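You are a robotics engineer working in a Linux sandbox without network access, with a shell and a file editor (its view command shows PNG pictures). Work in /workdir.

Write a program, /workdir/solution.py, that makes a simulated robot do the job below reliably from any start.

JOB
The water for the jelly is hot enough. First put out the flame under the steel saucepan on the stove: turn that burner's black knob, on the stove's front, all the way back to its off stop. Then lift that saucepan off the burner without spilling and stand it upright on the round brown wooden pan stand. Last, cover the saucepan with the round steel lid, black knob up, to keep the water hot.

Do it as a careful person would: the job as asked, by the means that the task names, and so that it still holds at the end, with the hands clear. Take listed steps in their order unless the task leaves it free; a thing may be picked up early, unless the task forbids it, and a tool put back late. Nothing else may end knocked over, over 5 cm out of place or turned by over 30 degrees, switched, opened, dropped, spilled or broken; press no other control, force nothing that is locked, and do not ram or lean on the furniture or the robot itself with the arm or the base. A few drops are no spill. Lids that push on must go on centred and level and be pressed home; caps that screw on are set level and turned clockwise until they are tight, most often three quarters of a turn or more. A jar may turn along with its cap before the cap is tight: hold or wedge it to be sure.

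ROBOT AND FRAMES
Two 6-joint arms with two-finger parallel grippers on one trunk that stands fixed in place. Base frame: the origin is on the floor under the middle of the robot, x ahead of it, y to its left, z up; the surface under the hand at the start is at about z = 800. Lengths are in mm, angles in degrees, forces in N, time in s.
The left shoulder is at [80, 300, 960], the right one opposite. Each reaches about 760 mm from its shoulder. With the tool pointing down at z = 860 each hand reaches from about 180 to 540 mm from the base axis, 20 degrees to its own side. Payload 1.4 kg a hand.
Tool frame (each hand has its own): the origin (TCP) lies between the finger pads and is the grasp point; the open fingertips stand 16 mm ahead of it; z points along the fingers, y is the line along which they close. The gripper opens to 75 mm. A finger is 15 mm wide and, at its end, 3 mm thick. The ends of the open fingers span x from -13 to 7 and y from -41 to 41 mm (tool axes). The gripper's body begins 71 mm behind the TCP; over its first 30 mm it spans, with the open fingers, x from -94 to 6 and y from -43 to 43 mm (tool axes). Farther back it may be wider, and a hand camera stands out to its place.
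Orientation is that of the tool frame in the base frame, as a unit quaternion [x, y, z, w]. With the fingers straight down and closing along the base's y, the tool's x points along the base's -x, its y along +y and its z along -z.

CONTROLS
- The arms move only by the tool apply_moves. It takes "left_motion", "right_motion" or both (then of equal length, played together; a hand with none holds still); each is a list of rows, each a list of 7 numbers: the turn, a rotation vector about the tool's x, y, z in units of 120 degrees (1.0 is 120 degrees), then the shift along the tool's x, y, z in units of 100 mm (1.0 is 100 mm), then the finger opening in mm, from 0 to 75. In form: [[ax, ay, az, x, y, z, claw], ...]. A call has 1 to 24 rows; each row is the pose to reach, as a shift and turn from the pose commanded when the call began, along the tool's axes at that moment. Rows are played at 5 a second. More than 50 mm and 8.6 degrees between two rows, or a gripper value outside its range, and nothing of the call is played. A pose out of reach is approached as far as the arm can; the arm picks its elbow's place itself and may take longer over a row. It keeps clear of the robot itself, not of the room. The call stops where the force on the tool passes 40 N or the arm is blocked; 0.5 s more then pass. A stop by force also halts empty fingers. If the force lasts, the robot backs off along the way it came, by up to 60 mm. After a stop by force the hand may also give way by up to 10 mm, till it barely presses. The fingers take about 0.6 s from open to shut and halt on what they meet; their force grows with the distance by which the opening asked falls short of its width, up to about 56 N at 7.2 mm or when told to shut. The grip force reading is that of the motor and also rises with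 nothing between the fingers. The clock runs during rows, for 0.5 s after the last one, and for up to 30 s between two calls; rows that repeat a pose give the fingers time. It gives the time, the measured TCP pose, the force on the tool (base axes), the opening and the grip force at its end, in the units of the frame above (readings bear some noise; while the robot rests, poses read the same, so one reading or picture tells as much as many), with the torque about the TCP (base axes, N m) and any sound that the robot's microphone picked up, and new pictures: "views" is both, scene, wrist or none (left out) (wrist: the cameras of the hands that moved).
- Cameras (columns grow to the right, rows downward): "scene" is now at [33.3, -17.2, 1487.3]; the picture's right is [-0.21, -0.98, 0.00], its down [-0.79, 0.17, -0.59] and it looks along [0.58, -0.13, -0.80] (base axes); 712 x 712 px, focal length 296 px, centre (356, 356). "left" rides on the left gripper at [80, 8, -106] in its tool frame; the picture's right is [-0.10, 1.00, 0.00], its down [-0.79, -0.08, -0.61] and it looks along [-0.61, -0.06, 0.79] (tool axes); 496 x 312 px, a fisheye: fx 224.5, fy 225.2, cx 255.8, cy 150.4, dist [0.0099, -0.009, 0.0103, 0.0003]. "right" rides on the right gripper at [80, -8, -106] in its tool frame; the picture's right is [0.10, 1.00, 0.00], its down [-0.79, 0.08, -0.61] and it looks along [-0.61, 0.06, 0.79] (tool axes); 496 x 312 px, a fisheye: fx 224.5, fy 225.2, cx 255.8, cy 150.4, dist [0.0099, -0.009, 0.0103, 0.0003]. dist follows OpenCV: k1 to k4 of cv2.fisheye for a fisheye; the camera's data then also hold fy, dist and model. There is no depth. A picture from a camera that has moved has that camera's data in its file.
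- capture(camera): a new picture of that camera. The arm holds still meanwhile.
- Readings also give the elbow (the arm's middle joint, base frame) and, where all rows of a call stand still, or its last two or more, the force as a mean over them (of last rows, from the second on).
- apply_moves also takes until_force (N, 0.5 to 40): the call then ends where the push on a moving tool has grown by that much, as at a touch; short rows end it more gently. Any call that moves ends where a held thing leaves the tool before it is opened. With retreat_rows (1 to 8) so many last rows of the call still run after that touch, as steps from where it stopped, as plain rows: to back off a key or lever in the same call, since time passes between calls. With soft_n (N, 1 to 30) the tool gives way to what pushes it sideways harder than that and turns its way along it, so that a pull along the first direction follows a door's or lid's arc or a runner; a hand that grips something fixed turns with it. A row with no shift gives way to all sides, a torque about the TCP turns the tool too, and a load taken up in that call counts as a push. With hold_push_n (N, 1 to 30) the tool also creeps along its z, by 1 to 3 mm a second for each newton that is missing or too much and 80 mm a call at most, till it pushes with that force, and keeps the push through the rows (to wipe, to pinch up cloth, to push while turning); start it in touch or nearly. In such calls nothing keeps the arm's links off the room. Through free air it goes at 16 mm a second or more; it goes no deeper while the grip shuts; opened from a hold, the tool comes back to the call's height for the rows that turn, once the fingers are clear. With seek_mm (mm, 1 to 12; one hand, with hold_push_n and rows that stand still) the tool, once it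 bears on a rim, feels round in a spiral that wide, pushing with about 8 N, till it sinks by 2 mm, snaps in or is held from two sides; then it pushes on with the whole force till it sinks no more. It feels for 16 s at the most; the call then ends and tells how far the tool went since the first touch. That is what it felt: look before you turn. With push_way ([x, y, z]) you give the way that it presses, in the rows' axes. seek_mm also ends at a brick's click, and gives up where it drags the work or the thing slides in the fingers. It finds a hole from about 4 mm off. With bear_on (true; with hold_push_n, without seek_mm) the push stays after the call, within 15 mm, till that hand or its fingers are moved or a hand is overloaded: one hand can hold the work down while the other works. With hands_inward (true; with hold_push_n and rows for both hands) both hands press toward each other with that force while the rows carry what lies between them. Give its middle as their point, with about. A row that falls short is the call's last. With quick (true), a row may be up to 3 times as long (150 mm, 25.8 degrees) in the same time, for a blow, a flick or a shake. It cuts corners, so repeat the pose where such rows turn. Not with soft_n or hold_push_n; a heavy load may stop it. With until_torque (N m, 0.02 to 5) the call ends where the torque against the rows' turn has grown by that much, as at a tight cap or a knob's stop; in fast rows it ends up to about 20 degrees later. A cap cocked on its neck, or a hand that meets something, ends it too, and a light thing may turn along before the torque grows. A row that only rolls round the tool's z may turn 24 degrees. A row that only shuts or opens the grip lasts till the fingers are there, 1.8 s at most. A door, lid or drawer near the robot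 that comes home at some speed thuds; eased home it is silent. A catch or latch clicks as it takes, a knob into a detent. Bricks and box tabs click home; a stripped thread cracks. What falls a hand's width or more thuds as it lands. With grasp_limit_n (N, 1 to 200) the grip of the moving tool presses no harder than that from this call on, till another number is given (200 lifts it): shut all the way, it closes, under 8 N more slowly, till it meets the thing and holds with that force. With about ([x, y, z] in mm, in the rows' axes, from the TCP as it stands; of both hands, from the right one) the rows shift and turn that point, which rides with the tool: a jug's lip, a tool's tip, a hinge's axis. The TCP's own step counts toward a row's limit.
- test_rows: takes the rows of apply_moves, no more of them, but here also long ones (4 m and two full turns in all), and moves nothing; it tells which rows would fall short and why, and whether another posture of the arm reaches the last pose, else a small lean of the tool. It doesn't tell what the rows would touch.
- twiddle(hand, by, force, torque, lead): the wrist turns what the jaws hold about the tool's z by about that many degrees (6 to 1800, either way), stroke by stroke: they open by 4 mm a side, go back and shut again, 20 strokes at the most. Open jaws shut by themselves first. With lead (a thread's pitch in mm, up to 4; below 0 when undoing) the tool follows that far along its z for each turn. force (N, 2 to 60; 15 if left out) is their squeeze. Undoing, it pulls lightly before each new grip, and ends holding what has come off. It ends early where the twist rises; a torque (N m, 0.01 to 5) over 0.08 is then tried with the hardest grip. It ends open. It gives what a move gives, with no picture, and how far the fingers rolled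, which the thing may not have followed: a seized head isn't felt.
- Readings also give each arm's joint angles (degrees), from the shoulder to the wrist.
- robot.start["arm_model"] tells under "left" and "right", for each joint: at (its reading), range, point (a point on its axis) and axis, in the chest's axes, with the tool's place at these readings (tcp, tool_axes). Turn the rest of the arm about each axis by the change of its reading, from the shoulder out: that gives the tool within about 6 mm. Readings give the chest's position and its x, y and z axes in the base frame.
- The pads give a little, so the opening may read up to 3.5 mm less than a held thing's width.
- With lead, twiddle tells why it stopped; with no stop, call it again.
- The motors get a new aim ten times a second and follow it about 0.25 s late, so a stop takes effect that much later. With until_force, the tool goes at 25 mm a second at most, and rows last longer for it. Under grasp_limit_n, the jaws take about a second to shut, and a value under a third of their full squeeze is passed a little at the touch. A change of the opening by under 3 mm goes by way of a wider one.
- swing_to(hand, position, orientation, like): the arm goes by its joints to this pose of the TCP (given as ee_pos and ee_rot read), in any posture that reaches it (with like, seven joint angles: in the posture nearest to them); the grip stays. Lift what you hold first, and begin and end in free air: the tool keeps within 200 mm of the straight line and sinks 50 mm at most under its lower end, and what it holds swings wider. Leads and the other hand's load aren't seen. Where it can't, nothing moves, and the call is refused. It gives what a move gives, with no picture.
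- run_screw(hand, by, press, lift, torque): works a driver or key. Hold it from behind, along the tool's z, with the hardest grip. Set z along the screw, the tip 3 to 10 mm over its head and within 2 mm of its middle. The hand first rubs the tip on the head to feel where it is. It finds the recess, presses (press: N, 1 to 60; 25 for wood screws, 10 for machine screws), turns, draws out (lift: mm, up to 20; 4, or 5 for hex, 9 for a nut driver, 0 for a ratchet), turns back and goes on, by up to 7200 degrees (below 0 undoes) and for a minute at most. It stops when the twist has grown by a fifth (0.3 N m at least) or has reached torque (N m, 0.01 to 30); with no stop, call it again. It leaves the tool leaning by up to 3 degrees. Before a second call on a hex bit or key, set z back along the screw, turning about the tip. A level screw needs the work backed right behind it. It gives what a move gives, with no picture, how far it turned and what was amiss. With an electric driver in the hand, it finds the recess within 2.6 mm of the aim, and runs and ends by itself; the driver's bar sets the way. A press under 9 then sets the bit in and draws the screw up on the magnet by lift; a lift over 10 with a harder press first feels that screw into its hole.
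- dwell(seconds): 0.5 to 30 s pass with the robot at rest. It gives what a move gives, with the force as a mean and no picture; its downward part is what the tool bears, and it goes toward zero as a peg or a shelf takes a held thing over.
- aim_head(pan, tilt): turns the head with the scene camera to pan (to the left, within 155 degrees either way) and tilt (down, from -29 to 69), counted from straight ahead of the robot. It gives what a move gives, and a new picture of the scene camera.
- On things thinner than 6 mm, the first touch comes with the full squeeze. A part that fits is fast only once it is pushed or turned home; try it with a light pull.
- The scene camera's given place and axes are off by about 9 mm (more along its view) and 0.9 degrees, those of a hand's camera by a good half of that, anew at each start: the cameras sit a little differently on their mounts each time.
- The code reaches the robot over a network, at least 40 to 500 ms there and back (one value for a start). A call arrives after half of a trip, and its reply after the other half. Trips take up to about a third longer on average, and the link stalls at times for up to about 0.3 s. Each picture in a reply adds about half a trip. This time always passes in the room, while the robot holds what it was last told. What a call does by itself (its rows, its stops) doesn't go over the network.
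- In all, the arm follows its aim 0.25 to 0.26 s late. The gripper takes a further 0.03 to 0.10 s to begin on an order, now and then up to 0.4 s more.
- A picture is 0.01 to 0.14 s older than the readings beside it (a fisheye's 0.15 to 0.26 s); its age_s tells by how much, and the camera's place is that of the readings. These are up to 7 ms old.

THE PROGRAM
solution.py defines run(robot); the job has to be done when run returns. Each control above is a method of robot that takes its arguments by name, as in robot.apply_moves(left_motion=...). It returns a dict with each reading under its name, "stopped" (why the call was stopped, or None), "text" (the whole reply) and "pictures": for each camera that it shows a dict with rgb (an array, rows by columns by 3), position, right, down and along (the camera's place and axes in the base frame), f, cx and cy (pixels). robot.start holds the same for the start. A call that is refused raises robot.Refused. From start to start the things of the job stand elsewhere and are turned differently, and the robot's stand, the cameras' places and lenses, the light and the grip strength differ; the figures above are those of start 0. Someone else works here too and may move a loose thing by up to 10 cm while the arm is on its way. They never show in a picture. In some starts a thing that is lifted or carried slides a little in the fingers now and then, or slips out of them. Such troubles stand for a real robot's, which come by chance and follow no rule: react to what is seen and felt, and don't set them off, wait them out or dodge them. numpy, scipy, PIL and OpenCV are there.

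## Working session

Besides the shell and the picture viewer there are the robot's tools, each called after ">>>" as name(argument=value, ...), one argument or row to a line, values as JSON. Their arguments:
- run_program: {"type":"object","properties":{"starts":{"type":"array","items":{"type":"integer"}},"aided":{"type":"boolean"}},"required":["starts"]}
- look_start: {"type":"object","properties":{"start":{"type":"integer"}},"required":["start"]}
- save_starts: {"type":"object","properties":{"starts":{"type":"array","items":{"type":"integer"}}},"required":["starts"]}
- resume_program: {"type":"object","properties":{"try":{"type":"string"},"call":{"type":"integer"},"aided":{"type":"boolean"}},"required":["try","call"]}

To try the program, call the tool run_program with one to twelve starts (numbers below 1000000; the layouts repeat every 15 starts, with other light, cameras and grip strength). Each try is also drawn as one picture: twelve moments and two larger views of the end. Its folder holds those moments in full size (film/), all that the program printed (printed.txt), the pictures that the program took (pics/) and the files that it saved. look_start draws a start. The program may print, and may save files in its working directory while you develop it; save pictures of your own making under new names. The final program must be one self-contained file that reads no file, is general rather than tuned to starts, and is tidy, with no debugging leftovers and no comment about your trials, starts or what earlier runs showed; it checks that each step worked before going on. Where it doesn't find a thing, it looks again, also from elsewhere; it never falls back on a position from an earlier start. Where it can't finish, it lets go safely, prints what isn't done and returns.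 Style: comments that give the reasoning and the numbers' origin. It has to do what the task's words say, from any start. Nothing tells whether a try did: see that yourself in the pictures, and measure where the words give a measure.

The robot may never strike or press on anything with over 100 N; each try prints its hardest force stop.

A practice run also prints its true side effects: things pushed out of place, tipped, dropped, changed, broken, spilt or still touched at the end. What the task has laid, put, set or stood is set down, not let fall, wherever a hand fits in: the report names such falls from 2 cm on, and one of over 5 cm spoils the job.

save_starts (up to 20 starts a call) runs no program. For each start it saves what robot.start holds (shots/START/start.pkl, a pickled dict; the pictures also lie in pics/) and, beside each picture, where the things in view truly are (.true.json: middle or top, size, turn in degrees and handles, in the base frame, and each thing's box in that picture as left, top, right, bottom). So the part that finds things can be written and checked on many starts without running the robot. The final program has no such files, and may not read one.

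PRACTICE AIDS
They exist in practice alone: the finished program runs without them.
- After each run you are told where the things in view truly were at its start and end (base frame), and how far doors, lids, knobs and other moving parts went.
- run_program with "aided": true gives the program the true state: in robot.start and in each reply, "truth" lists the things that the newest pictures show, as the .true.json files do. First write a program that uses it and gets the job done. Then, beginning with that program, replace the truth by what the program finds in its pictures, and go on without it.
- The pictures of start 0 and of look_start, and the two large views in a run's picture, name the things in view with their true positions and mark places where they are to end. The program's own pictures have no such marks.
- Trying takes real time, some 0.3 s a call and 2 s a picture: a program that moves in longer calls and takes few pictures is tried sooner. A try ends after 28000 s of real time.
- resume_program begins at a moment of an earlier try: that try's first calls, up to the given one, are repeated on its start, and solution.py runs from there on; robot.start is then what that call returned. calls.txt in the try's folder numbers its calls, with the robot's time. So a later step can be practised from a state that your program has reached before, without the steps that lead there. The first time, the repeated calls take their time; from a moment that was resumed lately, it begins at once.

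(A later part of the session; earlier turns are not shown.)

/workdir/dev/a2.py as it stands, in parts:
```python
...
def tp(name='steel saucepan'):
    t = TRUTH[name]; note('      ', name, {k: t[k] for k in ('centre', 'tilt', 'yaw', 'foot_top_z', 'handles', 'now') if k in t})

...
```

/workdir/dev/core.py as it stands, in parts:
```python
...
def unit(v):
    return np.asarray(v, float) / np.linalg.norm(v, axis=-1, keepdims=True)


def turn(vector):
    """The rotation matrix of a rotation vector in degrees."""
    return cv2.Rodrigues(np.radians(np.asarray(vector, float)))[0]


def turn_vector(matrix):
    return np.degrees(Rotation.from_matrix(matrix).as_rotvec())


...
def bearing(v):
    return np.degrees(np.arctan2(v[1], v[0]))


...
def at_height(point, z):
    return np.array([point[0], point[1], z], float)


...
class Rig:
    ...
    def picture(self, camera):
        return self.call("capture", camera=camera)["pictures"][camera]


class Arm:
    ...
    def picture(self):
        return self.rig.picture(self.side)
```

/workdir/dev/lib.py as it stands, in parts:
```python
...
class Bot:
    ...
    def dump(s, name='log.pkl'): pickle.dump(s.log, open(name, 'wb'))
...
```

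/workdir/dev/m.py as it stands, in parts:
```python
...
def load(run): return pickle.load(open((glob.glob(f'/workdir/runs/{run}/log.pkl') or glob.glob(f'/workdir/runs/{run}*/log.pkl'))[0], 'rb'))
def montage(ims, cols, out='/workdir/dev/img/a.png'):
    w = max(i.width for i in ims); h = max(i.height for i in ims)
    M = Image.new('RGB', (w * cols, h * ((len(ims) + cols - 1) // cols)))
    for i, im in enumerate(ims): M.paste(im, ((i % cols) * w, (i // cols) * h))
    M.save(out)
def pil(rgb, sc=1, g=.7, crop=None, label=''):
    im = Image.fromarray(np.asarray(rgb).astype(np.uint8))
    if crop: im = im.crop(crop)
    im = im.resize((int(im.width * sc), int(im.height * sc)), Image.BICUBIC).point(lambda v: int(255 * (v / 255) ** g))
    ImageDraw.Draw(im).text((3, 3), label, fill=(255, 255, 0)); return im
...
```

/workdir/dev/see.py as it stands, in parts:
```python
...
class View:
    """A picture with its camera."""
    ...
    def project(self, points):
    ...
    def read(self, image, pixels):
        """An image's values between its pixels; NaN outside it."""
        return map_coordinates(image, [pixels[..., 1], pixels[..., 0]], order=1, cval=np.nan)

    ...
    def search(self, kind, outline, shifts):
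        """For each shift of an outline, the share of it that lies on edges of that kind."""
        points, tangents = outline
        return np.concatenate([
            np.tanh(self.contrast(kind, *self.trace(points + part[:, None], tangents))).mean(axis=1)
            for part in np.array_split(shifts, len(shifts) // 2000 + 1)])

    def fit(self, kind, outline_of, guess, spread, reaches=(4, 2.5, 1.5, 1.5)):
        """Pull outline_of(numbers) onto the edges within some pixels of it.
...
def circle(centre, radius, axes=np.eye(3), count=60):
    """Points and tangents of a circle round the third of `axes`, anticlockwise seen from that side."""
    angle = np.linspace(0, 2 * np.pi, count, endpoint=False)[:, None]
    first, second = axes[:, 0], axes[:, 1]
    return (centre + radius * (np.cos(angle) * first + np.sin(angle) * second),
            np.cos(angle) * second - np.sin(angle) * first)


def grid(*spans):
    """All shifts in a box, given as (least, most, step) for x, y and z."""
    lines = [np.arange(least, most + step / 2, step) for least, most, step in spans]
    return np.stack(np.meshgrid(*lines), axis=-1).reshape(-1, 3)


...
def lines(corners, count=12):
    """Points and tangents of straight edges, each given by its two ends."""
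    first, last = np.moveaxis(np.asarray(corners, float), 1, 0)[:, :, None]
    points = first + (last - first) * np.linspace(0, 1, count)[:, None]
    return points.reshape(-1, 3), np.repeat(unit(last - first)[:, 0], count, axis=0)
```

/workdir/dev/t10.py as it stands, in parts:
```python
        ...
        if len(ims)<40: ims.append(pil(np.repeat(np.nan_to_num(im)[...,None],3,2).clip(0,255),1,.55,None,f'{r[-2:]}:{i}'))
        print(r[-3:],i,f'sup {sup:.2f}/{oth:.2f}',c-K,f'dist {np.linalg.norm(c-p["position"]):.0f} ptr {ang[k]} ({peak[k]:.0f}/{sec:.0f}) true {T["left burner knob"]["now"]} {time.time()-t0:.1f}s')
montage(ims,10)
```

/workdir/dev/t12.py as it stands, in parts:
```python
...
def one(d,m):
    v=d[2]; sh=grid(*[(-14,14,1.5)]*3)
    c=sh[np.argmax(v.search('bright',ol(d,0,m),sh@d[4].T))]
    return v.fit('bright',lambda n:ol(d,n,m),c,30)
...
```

View /workdir/dev/img/a.png

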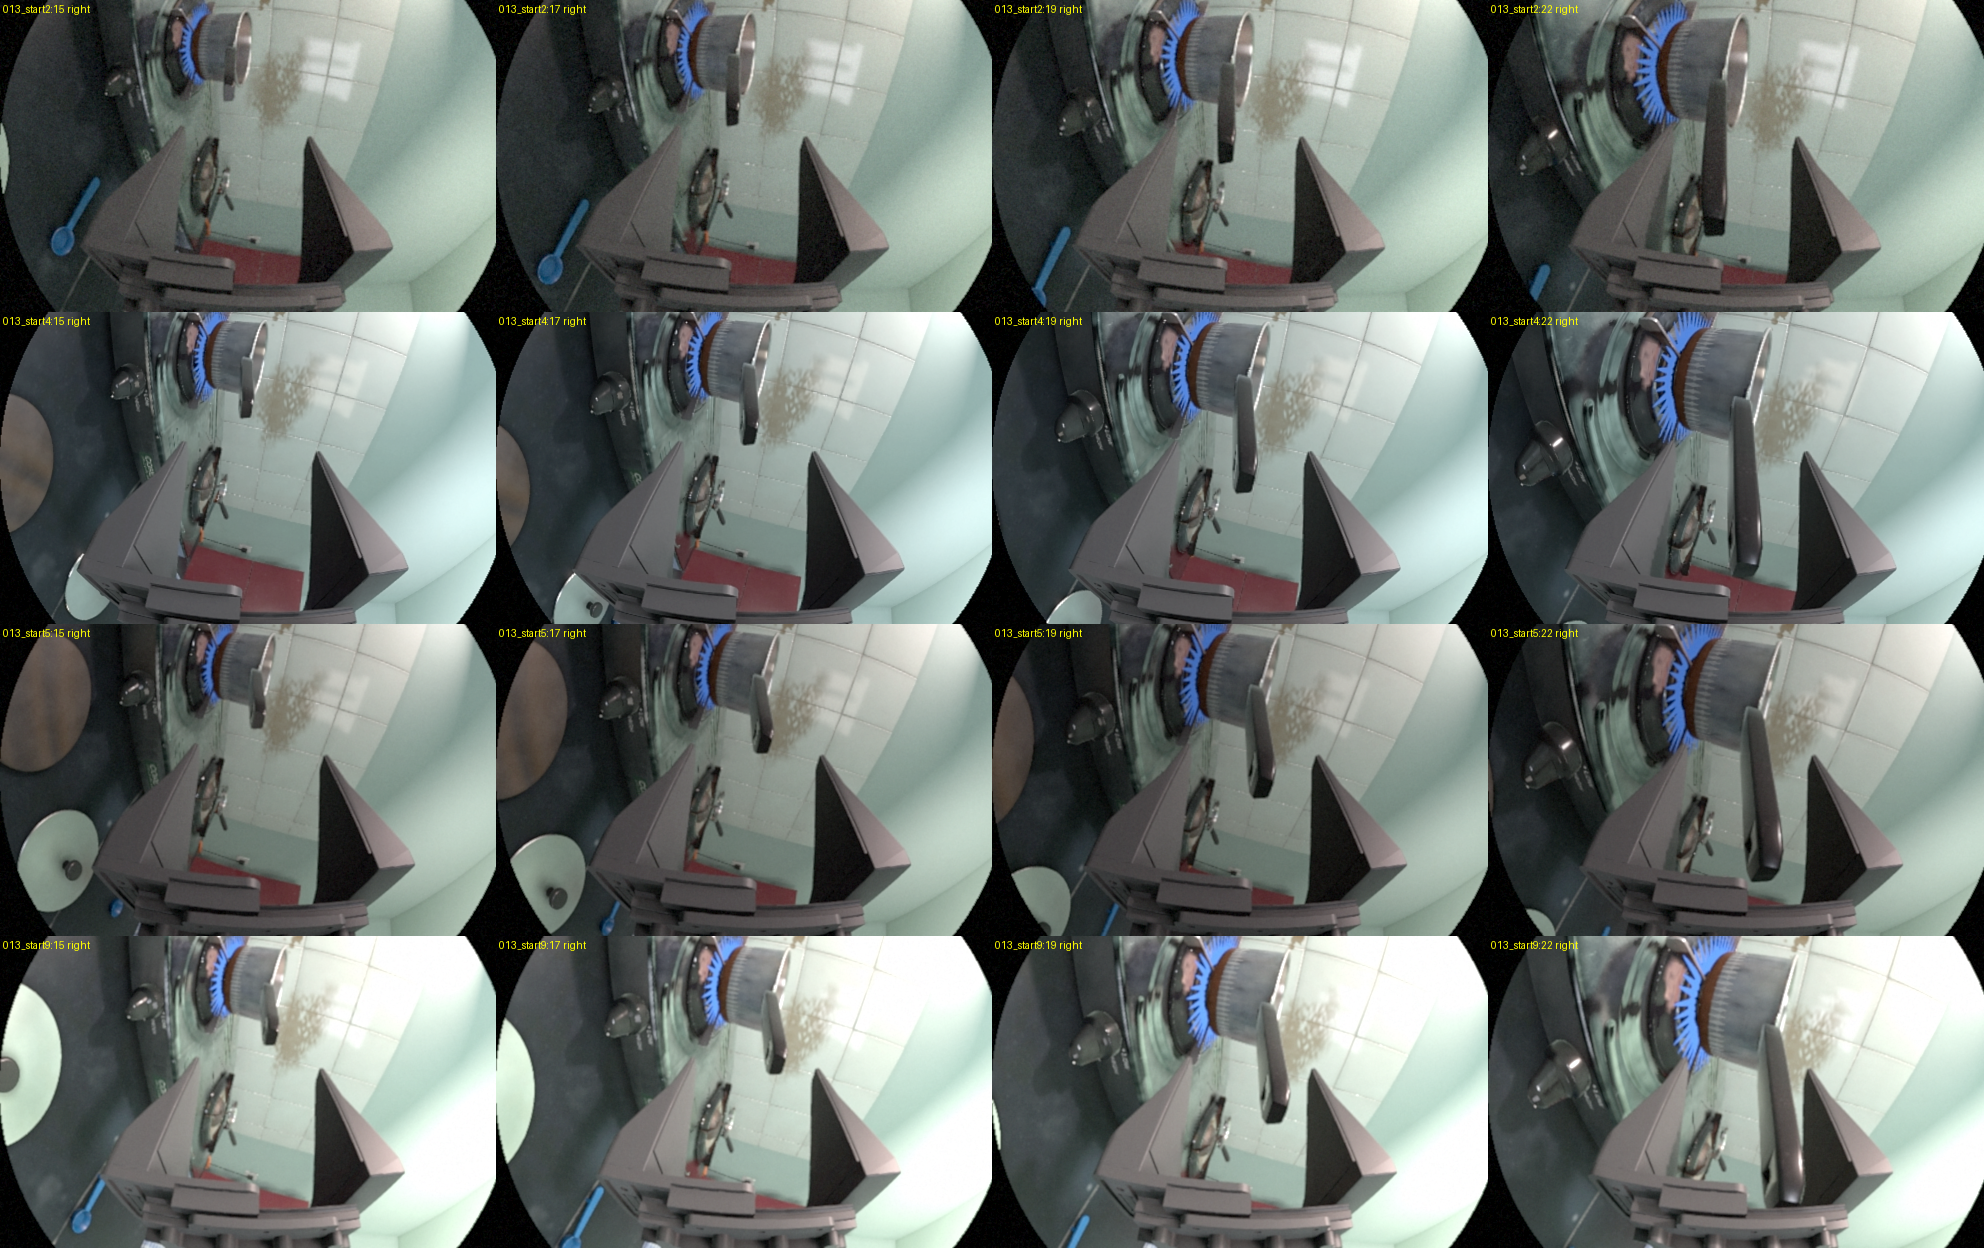

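```bash
cd /workdir/dev; cat > t13.py <<'E'
exec(open('core.py').read()); exec(open('see.py').read())
from m import *
np.set_printoptions(precision=1, suppress=True, linewidth=200)
def silhouette(corners, eye, count=60):
    rays = corners - eye
    ahead = unit(rays.mean(axis=0)); right = unit(np.cross(ahead, Z))
    flat = rays @ np.c_[right, np.cross(ahead, right)] / (rays @ ahead)[:, None]
    ring = cv2.convexHull(flat.astype(np.float32), clockwise=True, returnPoints=False)[:, 0]
    ring = np.r_[ring, ring[0]]
    way = np.r_[0, np.cumsum(np.linalg.norm(np.diff(flat[ring], axis=0), axis=1))]
    along = np.interp((np.arange(count) + .5) / count * way[-1], way, np.arange(len(ring)))
    first, last = corners[ring[along.astype(int)]], corners[ring[along.astype(int) + 1]]
    return first + (last - first) * (along % 1)[:, None], unit(last - first)
def finger_shift(L, i, n):
    rr=[e['rep'] for e in L[:i+1] if n+'_ee_pos' in e['rep']][-1]
    p,R,g=np.array(rr[n+'_ee_pos']),Rotation.from_quat(rr[n+'_ee_rot']).as_matrix(),rr[n+'_finger_gap']/2
    v=View(L[i]['rep']['pictures'][n])
    e=np.array([[[6,g+2,14],[6,g+6.5,-10]],[[-23,g,-10],[-1,g,14]]]); P,T=lines(np.r_[e,e[:,::-1]*[1,-1,1]])
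    ol=lambda s:(p+(P+s)@R.T,T@R.T); sh=grid(*[(-14,14,1.5)]*3)
    return v.fit('bright',ol,sh[np.argmax(v.search('bright',ol(0),sh@R.T))],30)[0]
def handle(m):
    r0,r1,w,t,zc,slope=m
    along=turn(Y*-slope)@X; up=np.cross(along,Y)
    return np.array([[150,0,zc]+along*s+Y*a*w/2+up*b*t/2 for s in (r0,r1) for a in (-1,1) for b in (-1,1)])
M=np.array([-55,62,28,13,14,13.])
def data():
    for s in (2,4,5,9,11):
        L=load(f'013_start{s}'); sh=finger_shift(L,8,'right')
        T={t['name']:t for t in L[13]['rep']['truth']}; h=np.array(T['steel saucepan']['handles'][0])
        for i in (15,17,19,22):
            try: p=dict(L[i]['rep']['pictures']['right'])
            except Exception: p=dict(L[i-1]['rep']['pictures']['right']); i-=1
            rr=[e['rep'] for e in L[:i+1] if 'right_ee_pos' in e['rep']][-1]
            R=Rotation.from_quat(rr['right_ee_rot']).as_matrix()
            p['position']=np.array(p['position'])-R@sh
            yield f'{s}:{i}',View(p),at_height(h+[150,-7,0],992),(np.array(rr['right_ee_pos']),R)
if __name__=='__main__':
  ims=[]
  for name,v,P,tcp in data():
    if name.split(':')[1] not in ('17','19'): continue
    R=turn(Z*177.3); eye=v.camera['position']
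    o=silhouette(P+handle(M)@R.T,eye); sh=grid((-30,30,6),(-40,40,4),(-40,40,2))
    sc=v.search('dark',o,sh); c=sh[sc.argmax()]; print(name,c,sc.max())
    px=v.project(P+c); crop=(int(px[0])-90,0,int(px[0])+50,200); S=3
    im=pil(v.camera['rgb'],S,.7,crop,name); d=ImageDraw.Draw(im)
    for pts,col in ((o[0]+c,'red'),(circle(P+c,72.5)[0],'lime'),(circle(P+c-70*Z,70)[0],'yellow')):
        for q in (v.project(pts)+.5-crop[:2])*S: d.ellipse([q[0]-1,q[1]-1,q[0]+1,q[1]+1],fill=col)
    ims.append(im)
  montage(ims,5)
E
rm -f img/a.png; python3 t13.py
```

```text
2:17 [ 6.  8. 20.] 0.6684244
2:19 [24. 12. 14.] 0.65688765
4:17 [ 0.  0. -2.] 0.79776263
4:19 [ 12. -12.  -2.] 0.81687903
5:17 [0. 0. 6.] 0.94706416
5:19 [ 6. -8.  6.] 0.9341764
9:17 [ 12. -12.  18.] 0.91324764
9:19 [ 0. -8. 20.] 0.9413186
11:17 [-6.  0. 10.] 0.93063027
11:19 [ 0. -8. 10.] 0.9383852
```

View /workdir/dev/img/a.png

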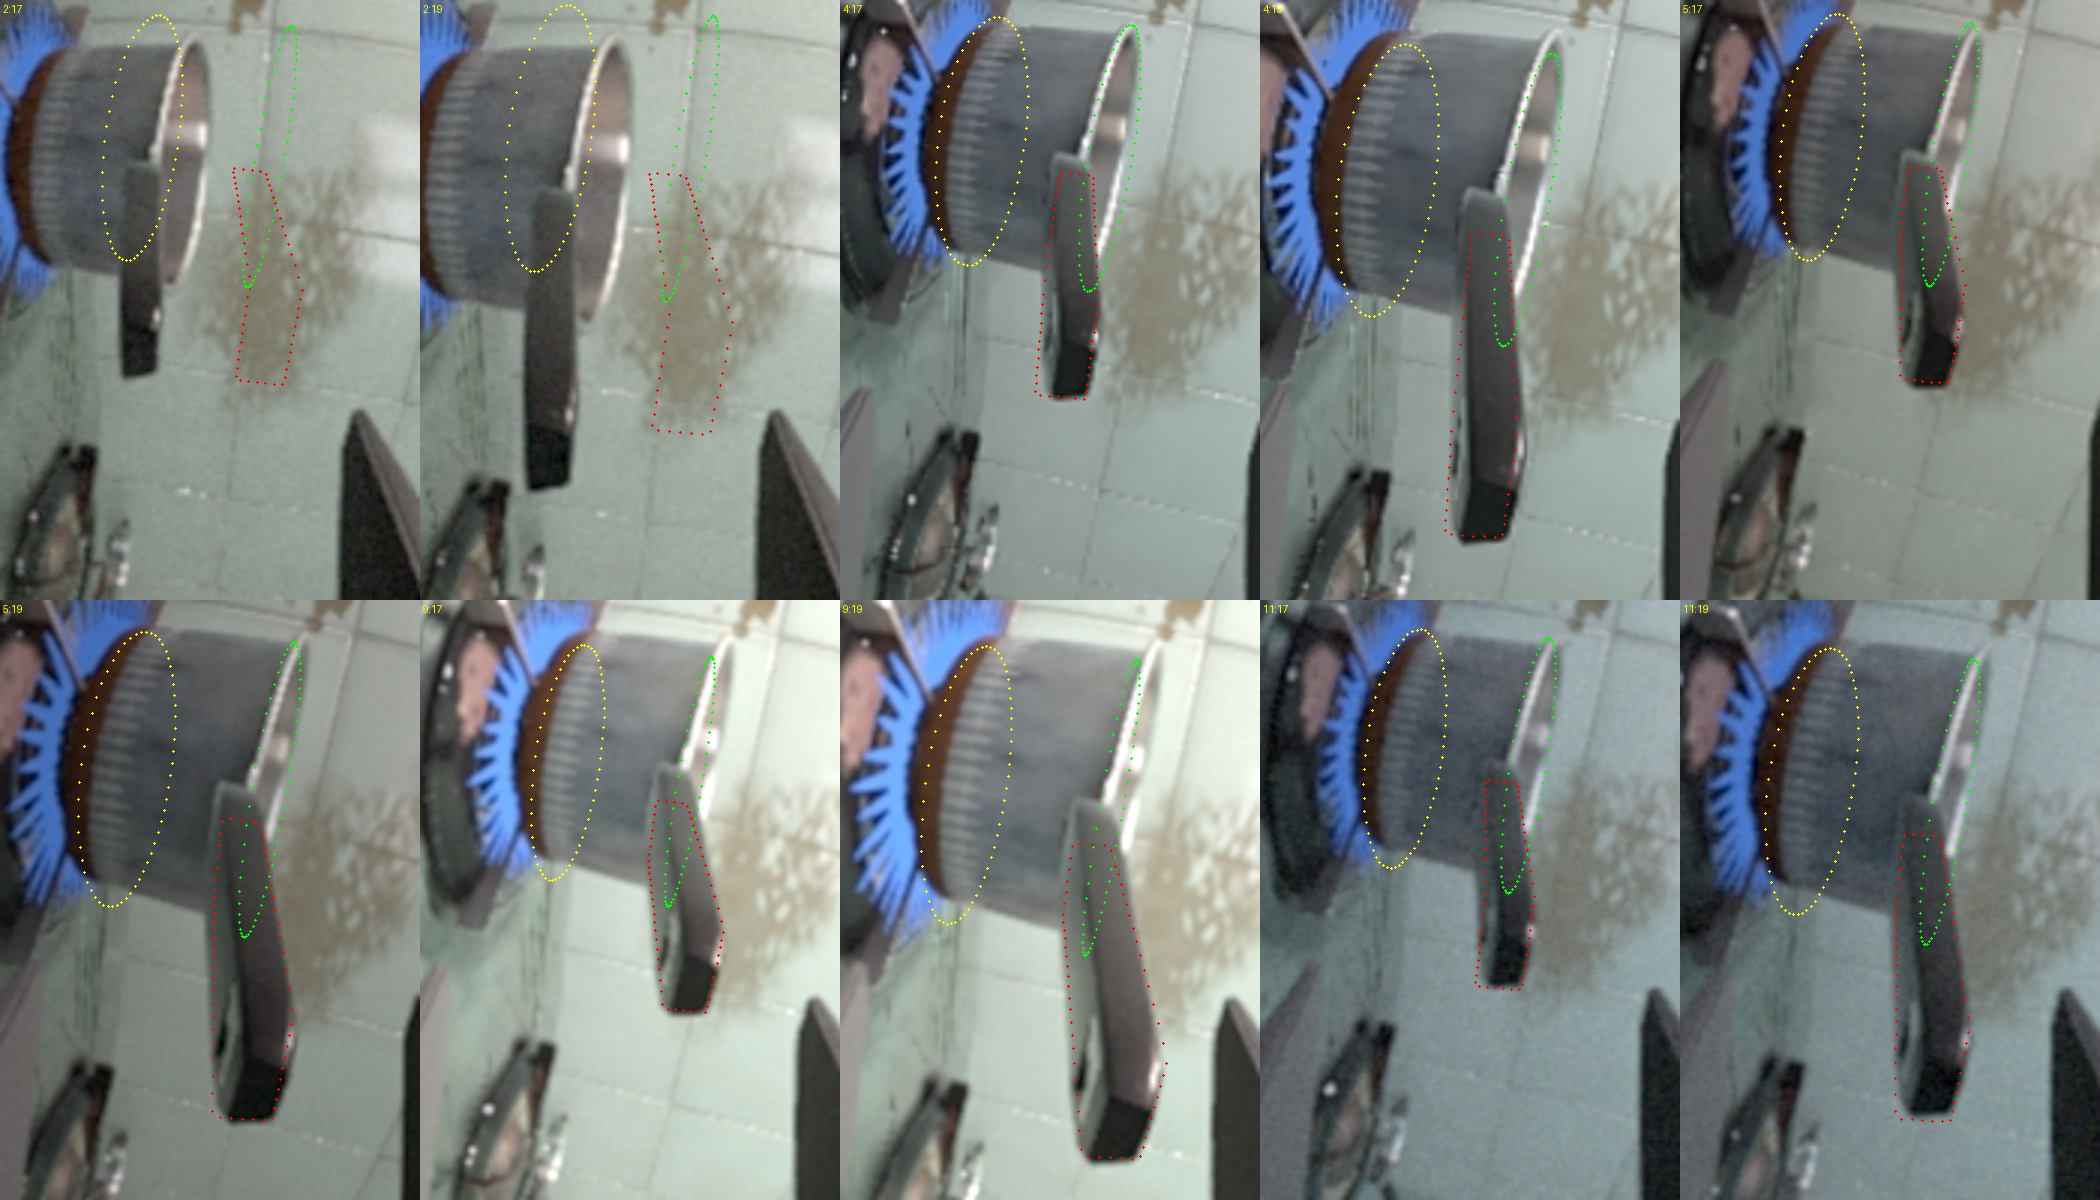

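```bash
cd /workdir/dev; cp see.py see_old.py; sed -i "s/exec(open('see.py').read())/exec(open('see_old.py').read())/" t9.py t10.py t12.py t13.py; cat > see.py <<'E'


# ---------------------------------------------------------------- finding outlines in pictures
#
# A thing is found by laying its outline into a picture and moving it until it lies on edges.
# An outline is a list of parts (kind, points, tangents) in the thing's own frame, running
# anticlockwise as the camera sees it. The kind tells how the inside differs from the outside.
# A model is a function that gives the outline as seen from an eye, also in the thing's frame.

def circle(radius, z=0.0, count=48):
    angle = np.linspace(0, 2 * np.pi, count, endpoint=False)[:, None]
    outward = np.cos(angle) * X + np.sin(angle) * Y
    return radius * outward + z * Z, np.cross(Z, outward)


def lines(ends, count=12):
    first, last = np.moveaxis(np.asarray(ends, float), 1, 0)[:, :, None]
    points = first + (last - first) * np.linspace(0, 1, count)[:, None]
    return points.reshape(-1, 3), np.repeat(unit(last - first)[:, 0], count, axis=0)


def silhouette(corners, eye, count=48):
    """The outline of a convex body."""
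    rays = corners - eye
    ahead = unit(rays.mean(axis=0))
    right = unit(np.cross(ahead, Z))
    flat = rays @ np.c_[right, np.cross(ahead, right)] / (rays @ ahead)[:, None]
    ring = cv2.convexHull(flat.astype(np.float32), clockwise=True, returnPoints=False)[:, 0]
    ring = np.r_[ring, ring[0]]
    way = np.r_[0, np.cumsum(np.linalg.norm(np.diff(flat[ring], axis=0), axis=1))]
    side, share = np.divmod(np.interp((np.arange(count) + 0.5) / count * way[-1], way, range(len(ring))), 1)
    first, last = corners[ring[side.astype(int)]], corners[ring[side.astype(int) + 1]]
    return first + (last - first) * share[:, None], unit(last - first)


def grid(*spans):
    """All shifts in a box, given as (reach to either side, step) for x, y and z."""
    ticks = [step * np.arange(-(reach // step), reach // step + 1) for reach, step in spans]
    return np.stack(np.meshgrid(*ticks), axis=-1).reshape(-1, 3).astype(float)


class View:
    """A picture with its camera."""

    def __init__(self, picture, eye_error=0.0):
        self.camera = picture
        self.eye = np.array(picture["position"]) - eye_error
        self.axes = np.array([picture["right"], picture["down"], picture["along"]])
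        self.rgb = cv2.GaussianBlur(picture["rgb"].astype(np.float32), (0, 0), 0.7)
        self.grey = self.rgb.mean(axis=2)
        # Red against blue, in per cent of the brightness, so that shade and glare change it little.
        red, _, blue = cv2.split(cv2.GaussianBlur(self.rgb, (0, 0), 0.8))
        self.warmth = 100 * (red - blue) / (red + blue + 20)

    def project(self, points):
        camera = self.camera
        x, y, z = np.moveaxis((points - self.eye) @ self.axes.T, -1, 0)
        if camera.get("model") == "fisheye":
            off_axis = np.hypot(x, y) + 1e-9
            angle = np.arctan2(off_axis, z)
            scale = angle * np.polyval([*camera["dist"][::-1], 1], angle ** 2) / off_axis
        else:
            scale = 1 / z
        return np.stack([camera["cx"] + camera["f"] * x * scale,
                         camera["cy"] + camera.get("fy", camera["f"]) * y * scale], axis=-1)

    def read(self, image, pixels):
        """An image's values between its pixels; NaN outside it."""
        return map_coordinates(image, [pixels[..., 1], pixels[..., 0]], order=1, cval=np.nan)

    def at(self, image, points):
        return self.read(image, self.project(points))

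    def trace(self, points, tangents, pose):
        """Where a part of an outline lies in the picture, and its outward normals there."""
        points = pose[0] + points @ pose[1].T
        pixels = self.project(points)
        along = unit(self.project(points + tangents @ pose[1].T) - pixels)
        return pixels, np.stack([-along[..., 1], along[..., 0]], axis=-1)

    def contrast(self, kind, pixels, normals):
        """How much an edge of this kind shows at these places; 1 is a plain one."""
        image, plain = (self.warmth, 5) if kind == "brown" else (self.grey, 6 if kind == "dark" else 15)
        inner, outer = self.read(image, pixels - 1.5 * normals), self.read(image, pixels + 1.5 * normals)
        if kind == "line":
            step = self.read(image, pixels) - (inner + outer) / 2 - abs(inner - outer) / 4
        elif kind == "any":
            step = abs(inner - outer)
        else:
            step = outer - inner if kind == "dark" else inner - outer
        return np.nan_to_num(step / plain)

    def outline(self, model, pose):
        return model((self.eye - pose[0]) @ pose[1])

    def search(self, model, pose, shifts, tries=3, distance=20):
        """The few shifted poses, some way apart, at which most of the outline lies on edges."""
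        scores = 0
        for kind, points, tangents in self.outline(model, pose):
            scores = scores + np.concatenate([
                np.tanh(self.contrast(kind, *self.trace(points, tangents, (pose[0] + part[:, None], pose[1]))))
                .sum(axis=1) for part in np.array_split(shifts, len(shifts) // 2000 + 1)])
        for _ in range(tries):
            best = shifts[np.argmax(scores)]
            yield pose[0] + best, pose[1]
            scores[np.linalg.norm(shifts - best, axis=1) < distance] = -np.inf

    def edges(self, outline, pose, reach):
        """The edge within `reach` pixels of each point of an outline, with its normal and a weight."""
        steps, found = np.linspace(-reach, reach, 25)[:, None], []
        for kind, points, tangents in outline:
            pixels, normals = self.trace(points, tangents, pose)
            contrast = self.contrast(kind, pixels + steps[..., None] * normals, normals)
            best = np.argmax(contrast * (1 - 0.3 * (steps / reach) ** 2), axis=0)
            weight = np.tanh(contrast[best, range(len(best))].clip(0)) * (abs(steps[best, 0]) < reach)
            found.append((points, pixels + steps[best] * normals, normals, weight))
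        return [np.concatenate(column) for column in zip(*found)]

    def fit(self, model, pose, slack, reaches=(4, 2.5, 1.5, 1.5)):
        """Pull a model onto the edges near it; it may lean and turn by about `slack` degrees.

        Returns the share of the outline that then lies on an edge, and the pose.
        """
        spread = np.r_[30, 30, 30, np.ones(3) * slack]

        def moved(change):
            return pose[0] + change[:3] * spread[:3], turn(change[3:] * spread[3:]) @ pose[1]

        def misfit(change):
            place, axes = moved(change)
            return ((self.project(place + points @ axes.T) - pixels) * normals).sum(axis=1)

        change = np.zeros(6)
        for reach in reaches:
            points, pixels, normals, weight = self.edges(self.outline(model, moved(change)), moved(change), reach)
            change = least_squares(lambda change: np.r_[weight * misfit(change), 0.5 * change],
                                   change, loss="cauchy", f_scale=0.7, max_nfev=15).x
        return float(np.mean(weight * (abs(misfit(change)) < 1))), moved(change)

    def find(self, model, pose, shifts, slack=0.0, **options):
        """Support and pose of the likely places of a model, the best first."""
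        fits = [self.fit(model, rough, slack) for rough in self.search(model, pose, shifts, **options)]
        return sorted(fits, key=lambda fit: -fit[0])
E
cat > dv.py <<'E'
exec(open('core.py').read()); exec(open('see.py').read())
from m import *
import time
np.set_printoptions(precision=1, suppress=True, linewidth=200)
def rd(L,i,key): return [e['rep'][key] for e in L[:i+1] if key in e['rep']][-1]
def tcp(L,i,n): return np.array(rd(L,i,n+'_ee_pos')),Rotation.from_quat(rd(L,i,n+'_ee_rot')).as_matrix()
def truth(L,i,name): return [t for e in L[:i+1] for t in e['rep'].get('truth') or [] if t['name']==name][-1]
def pan_axis(t): return at_height(t['centre']+turn(Z*(t['yaw']-175))@[68.5,-6,0],t['foot_top_z'][0]+80)
def finger_shift(L,i,n):
    g=rd(L,i,n+'_finger_gap')/2; p,R=tcp(L,i,n); v=View(L[i]['rep']['pictures'][n])
    e=np.array([[[6,g+2,14],[6,g+6.5,-10]],[[-23,g,-10],[-1,g,14]]])
    s,(q,_)=v.find(lambda eye:[('bright',*lines(np.r_[e,e[:,::-1]*[1,-1,1]]))],(p,R),grid(*[(14,1.5)]*3),tries=1)[0]
    return (q-p)@R
def overlay(v,items,crop=None,S=2,label='',g=.7):
    crop=crop or (0,0,v.grey.shape[1],v.grey.shape[0])
    im=pil(v.camera['rgb'],S,g,crop,label); d=ImageDraw.Draw(im)
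    for model,pose in items:
        for kind,pts,tg in v.outline(model,pose):
            for q in (v.trace(pts,tg,pose)[0]+.5-crop[:2])*S:
                if np.isfinite(q).all(): d.ellipse([q[0]-1,q[1]-1,q[0]+1,q[1]+1],fill=dict(dark='red',line='lime',brown='yellow',bright='magenta',any='cyan')[kind])
    return im
E
cat > t14.py <<'E'
exec(open('dv.py').read())
def make(m):
    rrim,rw,rc,zc,slope,zh,s0,w0,t0,s1,w1,t1,s2,w2,t2=m
    along=turn(Y*-slope)@X; up=np.cross(along,Y)
    a=np.radians(np.arange(0,360,30)+15); u,w=np.sign(np.cos(a))*abs(np.cos(a))**.5,np.sign(np.sin(a))*abs(np.sin(a))**.5
    H=np.concatenate([[150,0,zh]+along*s+np.outer(u*wd/2,Y)+np.outer(w*t/2,up) for s,wd,t in ((s0,w0,t0),(s1,w1,t1),(s2,w2,t2))])
    def model(eye):
        P,T=circle(rc,zc); near=(P*(eye-P))[:,:2].sum(1)>.3*rc*np.linalg.norm(eye[:2])
        b=bearing(eye); o=np.degrees(np.arccos(rw/np.hypot(*eye[:2])))
        l,r=[turn(Z*(b+s*o))@X*rw for s in (-1,1)]
        return [('dark',*silhouette(H,eye)),('line',*circle(rrim,count=36)),('brown',P[near],-T[near]),('dark',*lines([[l-8*Z,l-60*Z],[r-60*Z,r-8*Z]],8))]
    return model
M=np.array([72.5,70,70,-67,13,14,-63,24,12,45,30,14,62,16,11.])
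def data():
    for s in (2,4,5,9,11):
        L=load(f'013_start{s}'); sh=finger_shift(L,8,'right')
        for i,e in enumerate(L):
            if e['who']=='pan' and e['name']=='capture':
                t=tcp(L,i,'right')
                yield f'{s}:{i}',View(e['rep']['pictures']['right'],t[1]@sh),(pan_axis(truth(L,i,'steel saucepan')),turn(Z*177.3)),t
if __name__=='__main__':
  D=list(data()); fits=[]
  for name,v,P,t in D:
    t0=time.time(); piv=np.array([150,0,14.]); 
    f=v.find(make(M),P,grid((32,8),(48,4),(60,3)),slack=3); fits.append(f[0][1])
    print(name,[round(a[0],2) for a in f],f[0][1][0]-P[0],turn_vector(f[0][1][1]@P[1].T),f'{time.time()-t0:.1f}s')
  pickle.dump(fits,open('fits14.pkl','wb'))
  ims=[]
  for (name,v,P,t),f in zip(D,fits):
    if name.split(':')[1] not in ('17','19'): continue
    px=v.project(f[0]); ims.append(overlay(v,[(make(M),f)],(int(px[0])-90,0,int(px[0])+50,200),3,name))
  montage(ims,5)
E
rm -f img/a.png; python3 t14.py
```

```text
2:15 [0.65, 0.65, 0.45] [ 28.8 -11.1 -37.1] [-3.1  3.2  3.1] 0.2s
2:17 [0.68, 0.38, 0.35] [ 25.4  -9.8 -32. ] [-2.8  3.2  3.3] 0.2s
2:19 [0.61, 0.37, 0.34] [ 22.8  -9.  -28.6] [-2.2  3.2  4. ] 0.2s
2:22 [0.42, 0.38, 0.37] [ 20.2  -8.4 -25. ] [-1.5  0.1 -0.2] 0.2s
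4:15 [0.66, 0.61, 0.41] [ 19.5  -2.2 -10.1] [1.8 1.2 3.5] 0.2s
4:17 [0.59, 0.57, 0.52] [18.5 -5.9 -8.7] [ 2.5  0.6 -2.6] 0.2s
4:19 [0.62, 0.62, 0.38] [15.6 -5.6 -4.9] [2.3 0.9 0.1] 0.2s
4:22 [0.63, 0.59, 0.46] [16.9 -8.9 -5.4] [ 1.8  0.3 -4.1] 0.2s
5:15 [0.63, 0.62, 0.57] [16.6 -4.3 -0.5] [4.  0.7 0.2] 0.2s
5:17 [0.61, 0.57, 0.52] [16.1 -7.4  2.7] [ 4.6 -0.7 -2.7] 0.2s
5:19 [0.59, 0.57, 0.5] [13.8 -7.9  5.3] [ 3.8 -1.4 -3.9] 0.2s
5:22 [0.55, 0.51, 0.32] [-4.1 -6.6 13.7] [-1.1 -1.9 -2. ] 0.2s
9:15 [0.61, 0.58, 0.56] [-3.5 -1.2 24.9] [ 2.8 -1.5  0.7] 0.2s
9:17 [0.58, 0.52, 0.49] [-14.5   0.6  30.9] [-1.8 -3.   0. ] 0.2s
9:19 [0.55, 0.45, 0.43] [ 6.8 -3.4 24.2] [ 1.1 -2.9 -3.9] 0.2s
9:22 [0.52, 0.47, 0.4] [12.3 -6.5 19. ] [ 2.7 -1.7 -3. ] 0.2s
11:15 [0.64, 0.61, 0.45] [13.3 -1.8  4.5] [4.  0.3 0.4] 0.2s
11:17 [0.64, 0.56, 0.51] [15.3 -5.1  6.9] [ 3.9 -0.4 -1.9] 0.2s
11:19 [0.64, 0.59, 0.5] [13.5 -6.9  8.2] [ 4.4 -1.3 -3.8] 0.2s
11:22 [0.61, 0.58, 0.36] [ 9.4 -8.6 10. ] [ 4.5 -1.5 -3.6] 0.2s
```

View /workdir/dev/img/a.png

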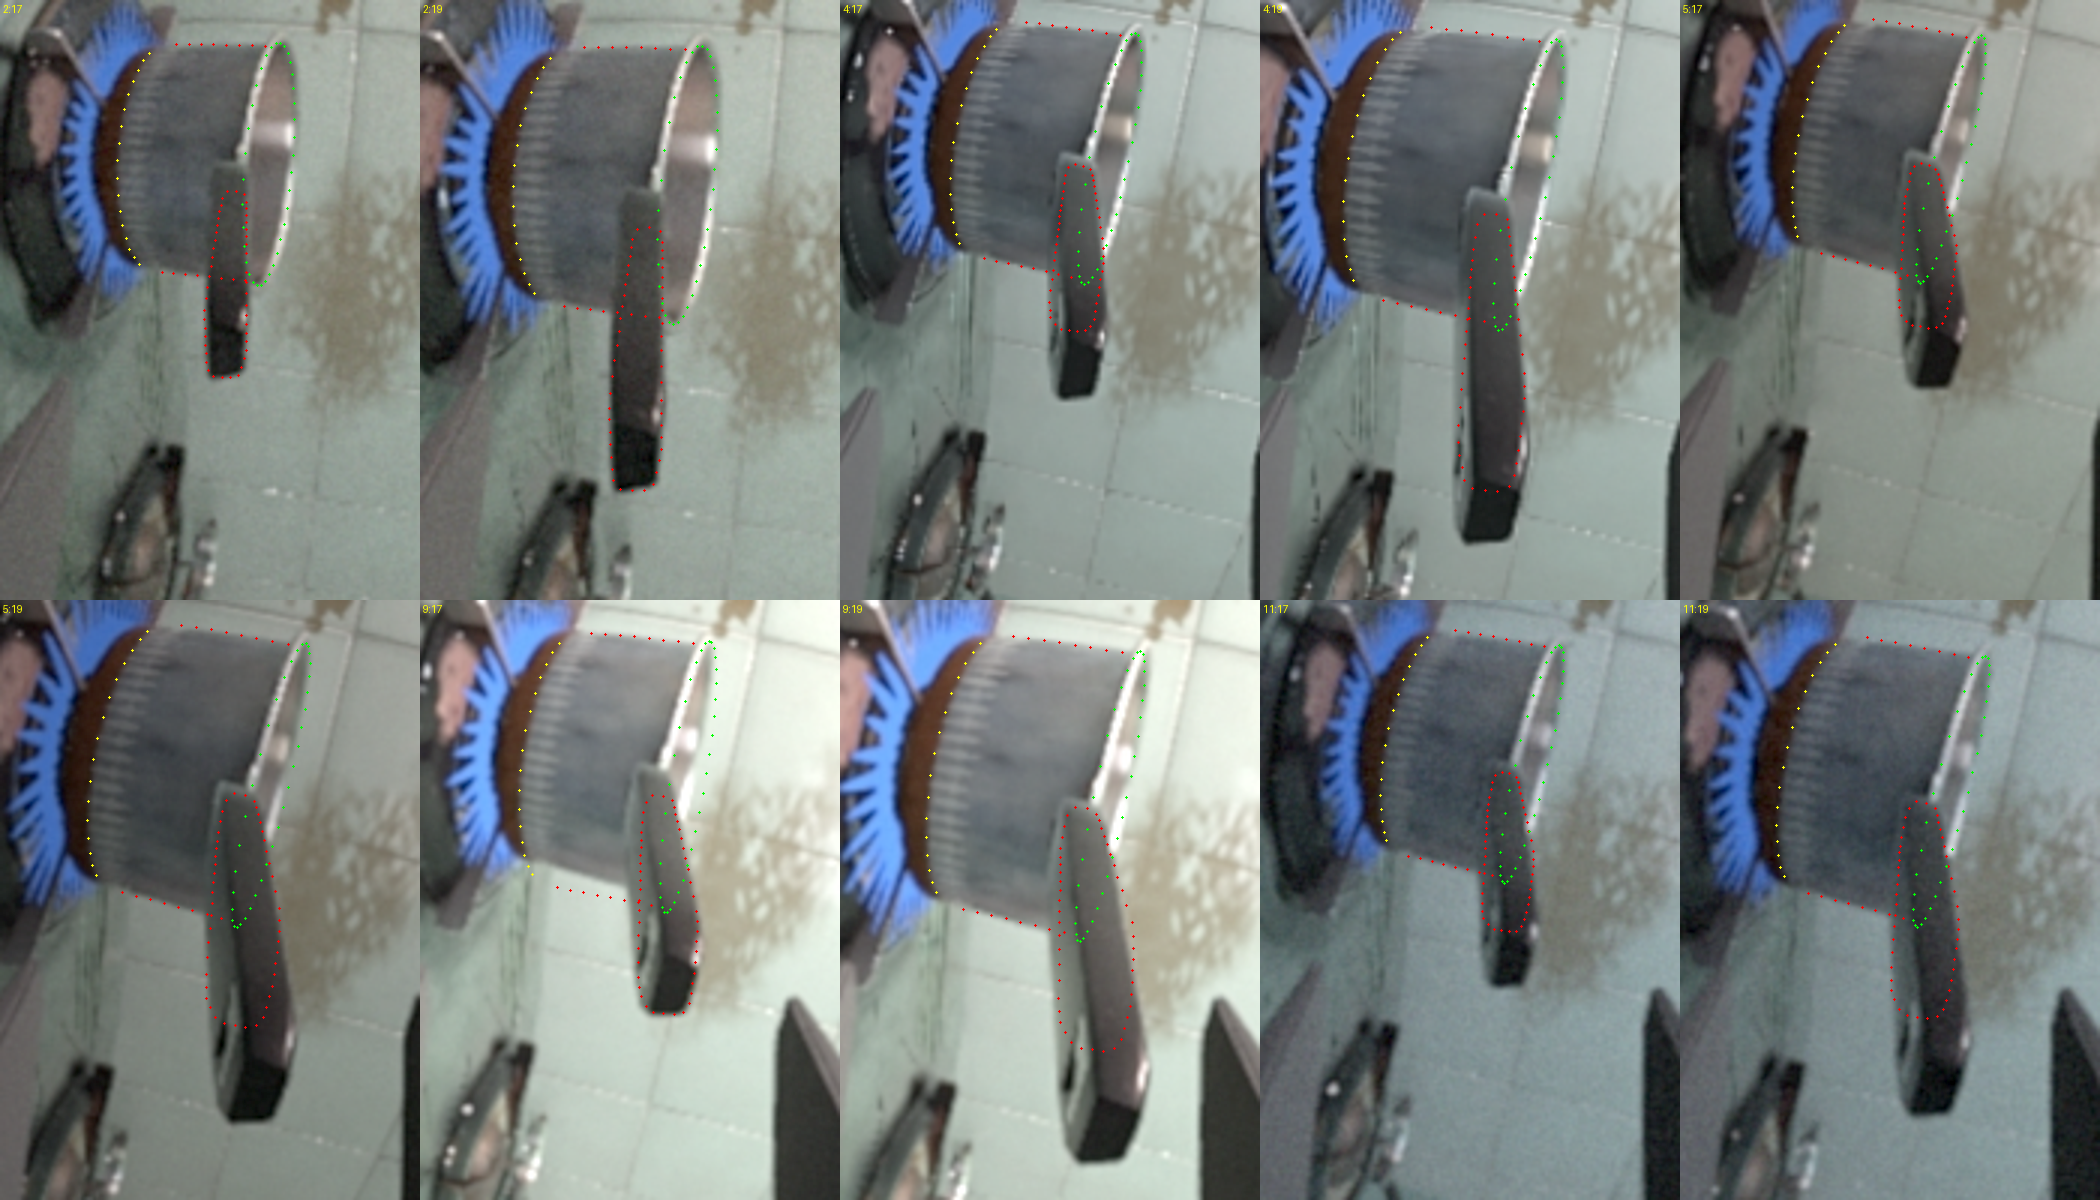

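```bash
cd /workdir/dev; python3 - <<'E'
s=open('see.py').read()
a=s.index('def grid('); b=s.index('class View')
s=s[:a]+'''def grid(*spans):
    """Changes of a pose, given as (reach to either side, step) for shifts along and turns about x, y and z."""
    ticks = [step * np.arange(-(reach // step), reach // step + 1) for reach, step in spans]
    return np.stack(np.meshgrid(*ticks, *[[0.0]] * (6 - len(spans))), axis=-1).reshape(-1, 6)


def changed(pose, change):
    """A pose shifted and turned in its own axes; also for many changes at once."""
    return (pose[0] + change[..., :3] @ pose[1].T,
            pose[1] @ Rotation.from_rotvec(change[..., 3:], degrees=True).as_matrix())


'''+s[b:]
a=s.index('    def trace('); b=s.index('    def contrast(')
s=s[:a]+'''    def trace(self, points, tangents, pose):
        """Where a part of an outline lies in the picture, and its outward normals there."""
        place, axes = pose[0][..., None, :], np.swapaxes(pose[1], -1, -2)
        pixels = self.project(place + points @ axes)
        along = unit(self.project(place + (points + tangents) @ axes) - pixels)
        return pixels, np.stack([-along[..., 1], along[..., 0]], axis=-1)

'''+s[b:]
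a=s.index('    def search('); b=s.index('    def edges(')
s=s[:a]+'''    def search(self, model, pose, changes, tries=3, distance=20):
        """The few changed poses, some way apart, at which most of the outline lies on edges."""
        outline, scores = self.outline(model, pose), []
        for part in np.array_split(changes, len(changes) // 2000 + 1):
            poses = changed(pose, part)
            scores.append(sum(np.tanh(self.contrast(kind, *self.trace(points, tangents, poses))).sum(axis=1)
                              for kind, points, tangents in outline))
        scores = np.concatenate(scores)
        for _ in range(tries):
            best = changes[np.argmax(scores)]
            yield changed(pose, best)
            scores[np.linalg.norm(changes - best, axis=1) < distance] = -np.inf

'''+s[b:]
a=s.index('    def fit(')
s=s[:a]+'''    def fit(self, model, pose, slack=0.0, reaches=(4, 2.5, 1.5, 1.5)):
        """Pull a model onto the edges near it; it may turn by about `slack` degrees.

        Returns the share of the outline that then lies on an edge, and the pose.
        """
        spread = np.r_[30, 30, 30, np.ones(3) * slack]

        def misfit(numbers):
            place, axes = changed(pose, numbers * spread)
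            return ((self.project(place + points @ axes.T) - pixels) * normals).sum(axis=1)

        numbers, fitted = np.zeros(6), pose
        for reach in reaches:
            points, pixels, normals, weight = self.edges(self.outline(model, fitted), fitted, reach)
            numbers = least_squares(lambda numbers: np.r_[weight * misfit(numbers), 0.5 * numbers],
                                    numbers, loss="cauchy", f_scale=0.7, max_nfev=15).x
            fitted = changed(pose, numbers * spread)
        return float(np.mean(weight * (abs(misfit(numbers)) < 1))), fitted

    def find(self, model, pose, changes, slack=0.0, **options):
        """Support and pose of the likely places of a model, the best first."""
        fits = [self.fit(model, rough, slack) for rough in self.search(model, pose, changes, **options)]
        return sorted(fits, key=lambda fit: -fit[0])
'''
open('see.py','w').write(s)
E
cat > t15.py <<'E'
exec(open('t14.py').read().split("if __name__")[0])
D=list(data())
np.set_printoptions(precision=1, suppress=True, linewidth=200)
def locate(v,P,m):
    full=make(m); body=lambda eye:full(eye)[1:]
    s,p=v.find(body,P,grid((36,12),(48,4),(60,3)),slack=3)[0]
    s2,p2=v.find(full,p,grid((0,1),(0,1),(0,1),(3,3),(6,.5),(14,1)),slack=3,distance=3)[0]
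    return s,s2,p2
m=M.copy(); m[0]=71; m[1]=69; m[2]=68;m[6]=-68
sig=np.array([.01,2,2,3,1,2,5,3,2,6,.01,.01,4,4,2]); m0=m.copy(); m0[0]=m[0]=72; m0[11]=m[11]=13.7
for it in range(4):
    F=[locate(v,P,m) for _,v,P,t in D]
    print(np.array([f[:2] for f in F]).mean(0)*100)
    # coordinate-wise: alternate edges and joint least squares with the outline rebuilt from m
    E=[]
    for (_,v,P,t),f in zip(D,F):
        eye=(v.eye-f[2][0])@f[2][1]; o=make(m)(eye)
        pts,px,nm,w=v.edges(o,f[2],3)
        # numeric jacobian of the signed distance of the edge points to the outline
        def dist(mm,ch):
            pose=changed(f[2],ch); out=[]; k=0
            for (kind,p0,_),(kind,p1,t1) in zip(o,make(mm)((v.eye-pose[0])@pose[1])):
                q,n=v.trace(p1,t1,pose); e=px[k:k+len(p0)]; k+=len(p0)
                j=np.linalg.norm(e[:,None]-q[None],axis=2)-3*(nm[k-len(p0):k]@n.T); j=j.argmin(1)
                out.append(((q[j]-e)*n[j]).sum(1))
            return np.concatenate(out)
        r0=dist(m,np.zeros(6))
        J=np.array([(dist(m+d*.3,np.zeros(6))-dist(m-d*.3,np.zeros(6)))/.6 for d in np.eye(len(m))]+[(dist(m,d*.1)-dist(m,-d*.1))/.2 for d in np.eye(6)]).T
        E.append((r0,J,w))
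    n=len(m)
    def res(x):
        return np.concatenate([w*(r0+J@np.r_[x[:n],x[n+6*k:n+6*k+6]]) for k,(r0,J,w) in enumerate(E)]+[2*(m+x[:n]-m0)/sig,x[n:]/30])
    x=least_squares(res,np.zeros(n+6*len(D)),loss='cauchy',f_scale=.7,max_nfev=12).x; m=m+x[:n]; print(m)
F=[locate(v,P,m) for _,v,P,t in D]; ims=[]
for (name,v,P,t),(s,s2,f) in zip(D,F):
    g=f[0]+f[1]@[150,0,14]
    print(name,f'{s:.2f} {s2:.2f}',f[0]-P[0],turn_vector(f[1]@P[1].T),'grip',g-(P[0]+P[1]@[150,0,14]),'tool',(g-t[0])@t[1])
    if name.split(':')[1] not in ('17','19'): continue
    px=v.project(f[0]); ims.append(overlay(v,[(make(m),f)],(int(px[0])-90,0,int(px[0])+50,200),3,name))
montage(ims,5)
E
rm -f img/a.png; time python3 t15.py
```

```text
[58.1 64.3]
[ 72.   67.1  60.1 -68.9  12.8  13.4 -66.1  29.3  12.4  39.2  30.   13.7  56.9  14.6  11.8]
[63.3 68.6]
[ 72.   65.7  59.7 -67.4  13.3  13.3 -55.2  41.4  12.7  34.6  30.   13.7  53.3  17.7  11.9]
[63.5 71.4]
[ 72.   65.3  59.3 -66.9  14.   13.8 -51.7  48.8  12.7  36.7  30.   13.7  50.4  19.4  12.1]
[62.2 71.6]
[ 72.   65.1  59.  -66.9  14.2  13.9 -52.4  49.3  13.   39.1  30.   13.7  50.4  20.1  11.9]
2:15 0.67 0.76 [  2.8  -4.4 -29.7] [-2.5  3.3  1.9] grip [  3.7  -8.4 -21.3] tool [-16.3 -26.4 169. ]
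2:17 0.62 0.75 [  2.5  -2.9 -26.2] [-2.2  3.3  1.6] grip [  3.4  -6.3 -17.7] tool [-13.7 -13.1 119.9]
2:19 0.63 0.76 [  2.1  -1.8 -23.9] [-2.1  3.4  1.2] grip [  3.1  -4.3 -15.2] tool [-11.1 -11.2  70.1]
2:22 0.60 0.71 [  0.3   0.4 -20.5] [-1.5  3.3  0.5] grip [  1.3  -0.5 -12.1] tool [ -8.6 -11.6  13.2]
4:15 0.67 0.73 [-3.3  2.8 -5.5] [2.7 1.2 2.5] grip [-3.1 -4.4 -2.1] tool [-12.9  -8.4 158.3]
4:17 0.65 0.74 [-3.8  0.6 -4.3] [2.9 1.3 2.2] grip [-3.7 -6.1 -0.9] tool [-11.2  -1.  109.3]
4:19 0.67 0.72 [-5.1  0.5 -1.4] [3.1 1.1 1.7] grip [-4.9 -4.8  1.7] tool [-11.3   1.1  57.2]
4:22 0.63 0.71 [-2.8 -1.7 -1.8] [3.2 0.8 0. ] grip [-2.6 -2.6  0.6] tool [-11.1   1.5   7.1]
5:15 0.65 0.73 [-4.7  0.5  3.1] [4.6 0.9 2. ] grip [-4.6 -6.   5.9] tool [-15.8  -0.4 155.2]
5:17 0.60 0.75 [-4.4 -2.   5. ] [4.4 0.8 2.1] grip [-4.3 -8.6  7.4] tool [-13.9   6.7 107.1]
5:19 0.61 0.73 [-6.2 -1.7  6.8] [4.6 0.6 2.2] grip [-6.2 -8.8  8.7] tool [-15.    6.9  55.9]
5:22 0.59 0.73 [-3.7 -3.2  6.8] [ 4.5 -0.1  0.3] grip [-3.8 -5.   7.1] tool [-14.2   6.4   4.4]
9:15 0.63 0.75 [-17.5   5.4  26.5] [ 2.9 -1.5  1.5] grip [-17.9   0.8  22.8] tool [ -8.3  12.8 138.3]
9:17 0.47 0.52 [ 15.9 -10.7  12.8] [-0.2  2.4  5.5] grip [ 16.6 -25.1  19. ] tool [-30.3  22.3 125.7]
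9:19 0.62 0.71 [-18.7   4.1  27. ] [ 2.6 -1.7  2.2] grip [-19.2  -2.1  22.7] tool [-9.8 15.4 39.3]
9:22 0.68 0.71 [-11.9   0.9  21.9] [ 3.6  0.3 10.7] grip [-10.4 -27.8  22.3] tool [-36.9  20.9  -4.5]
11:15 0.62 0.71 [-8.6  3.7  8.2] [4.4 0.5 2.3] grip [-8.6 -3.6  9.7] tool [-10.6   3.4 150.7]
11:17 0.62 0.74 [-8.6  1.3 10.6] [4.  0.3 2.5] grip [-8.7 -6.2 11.6] tool [-11.2   7.6 103.4]
11:19 0.62 0.72 [-10.3   1.   11.8] [4.3 0.2 2.9] grip [-10.3  -7.7  12.5] tool [-13.2   9.3  49.8]
11:22 0.61 0.72 [-7.2 -1.8 11.4] [ 4.2 -0.4  0.5] grip [-7.4 -4.2 10.7] tool [-13.6   9.6   0.7]
real	0m33.478s
user	0m35.483s
sys	0m0.144s
```

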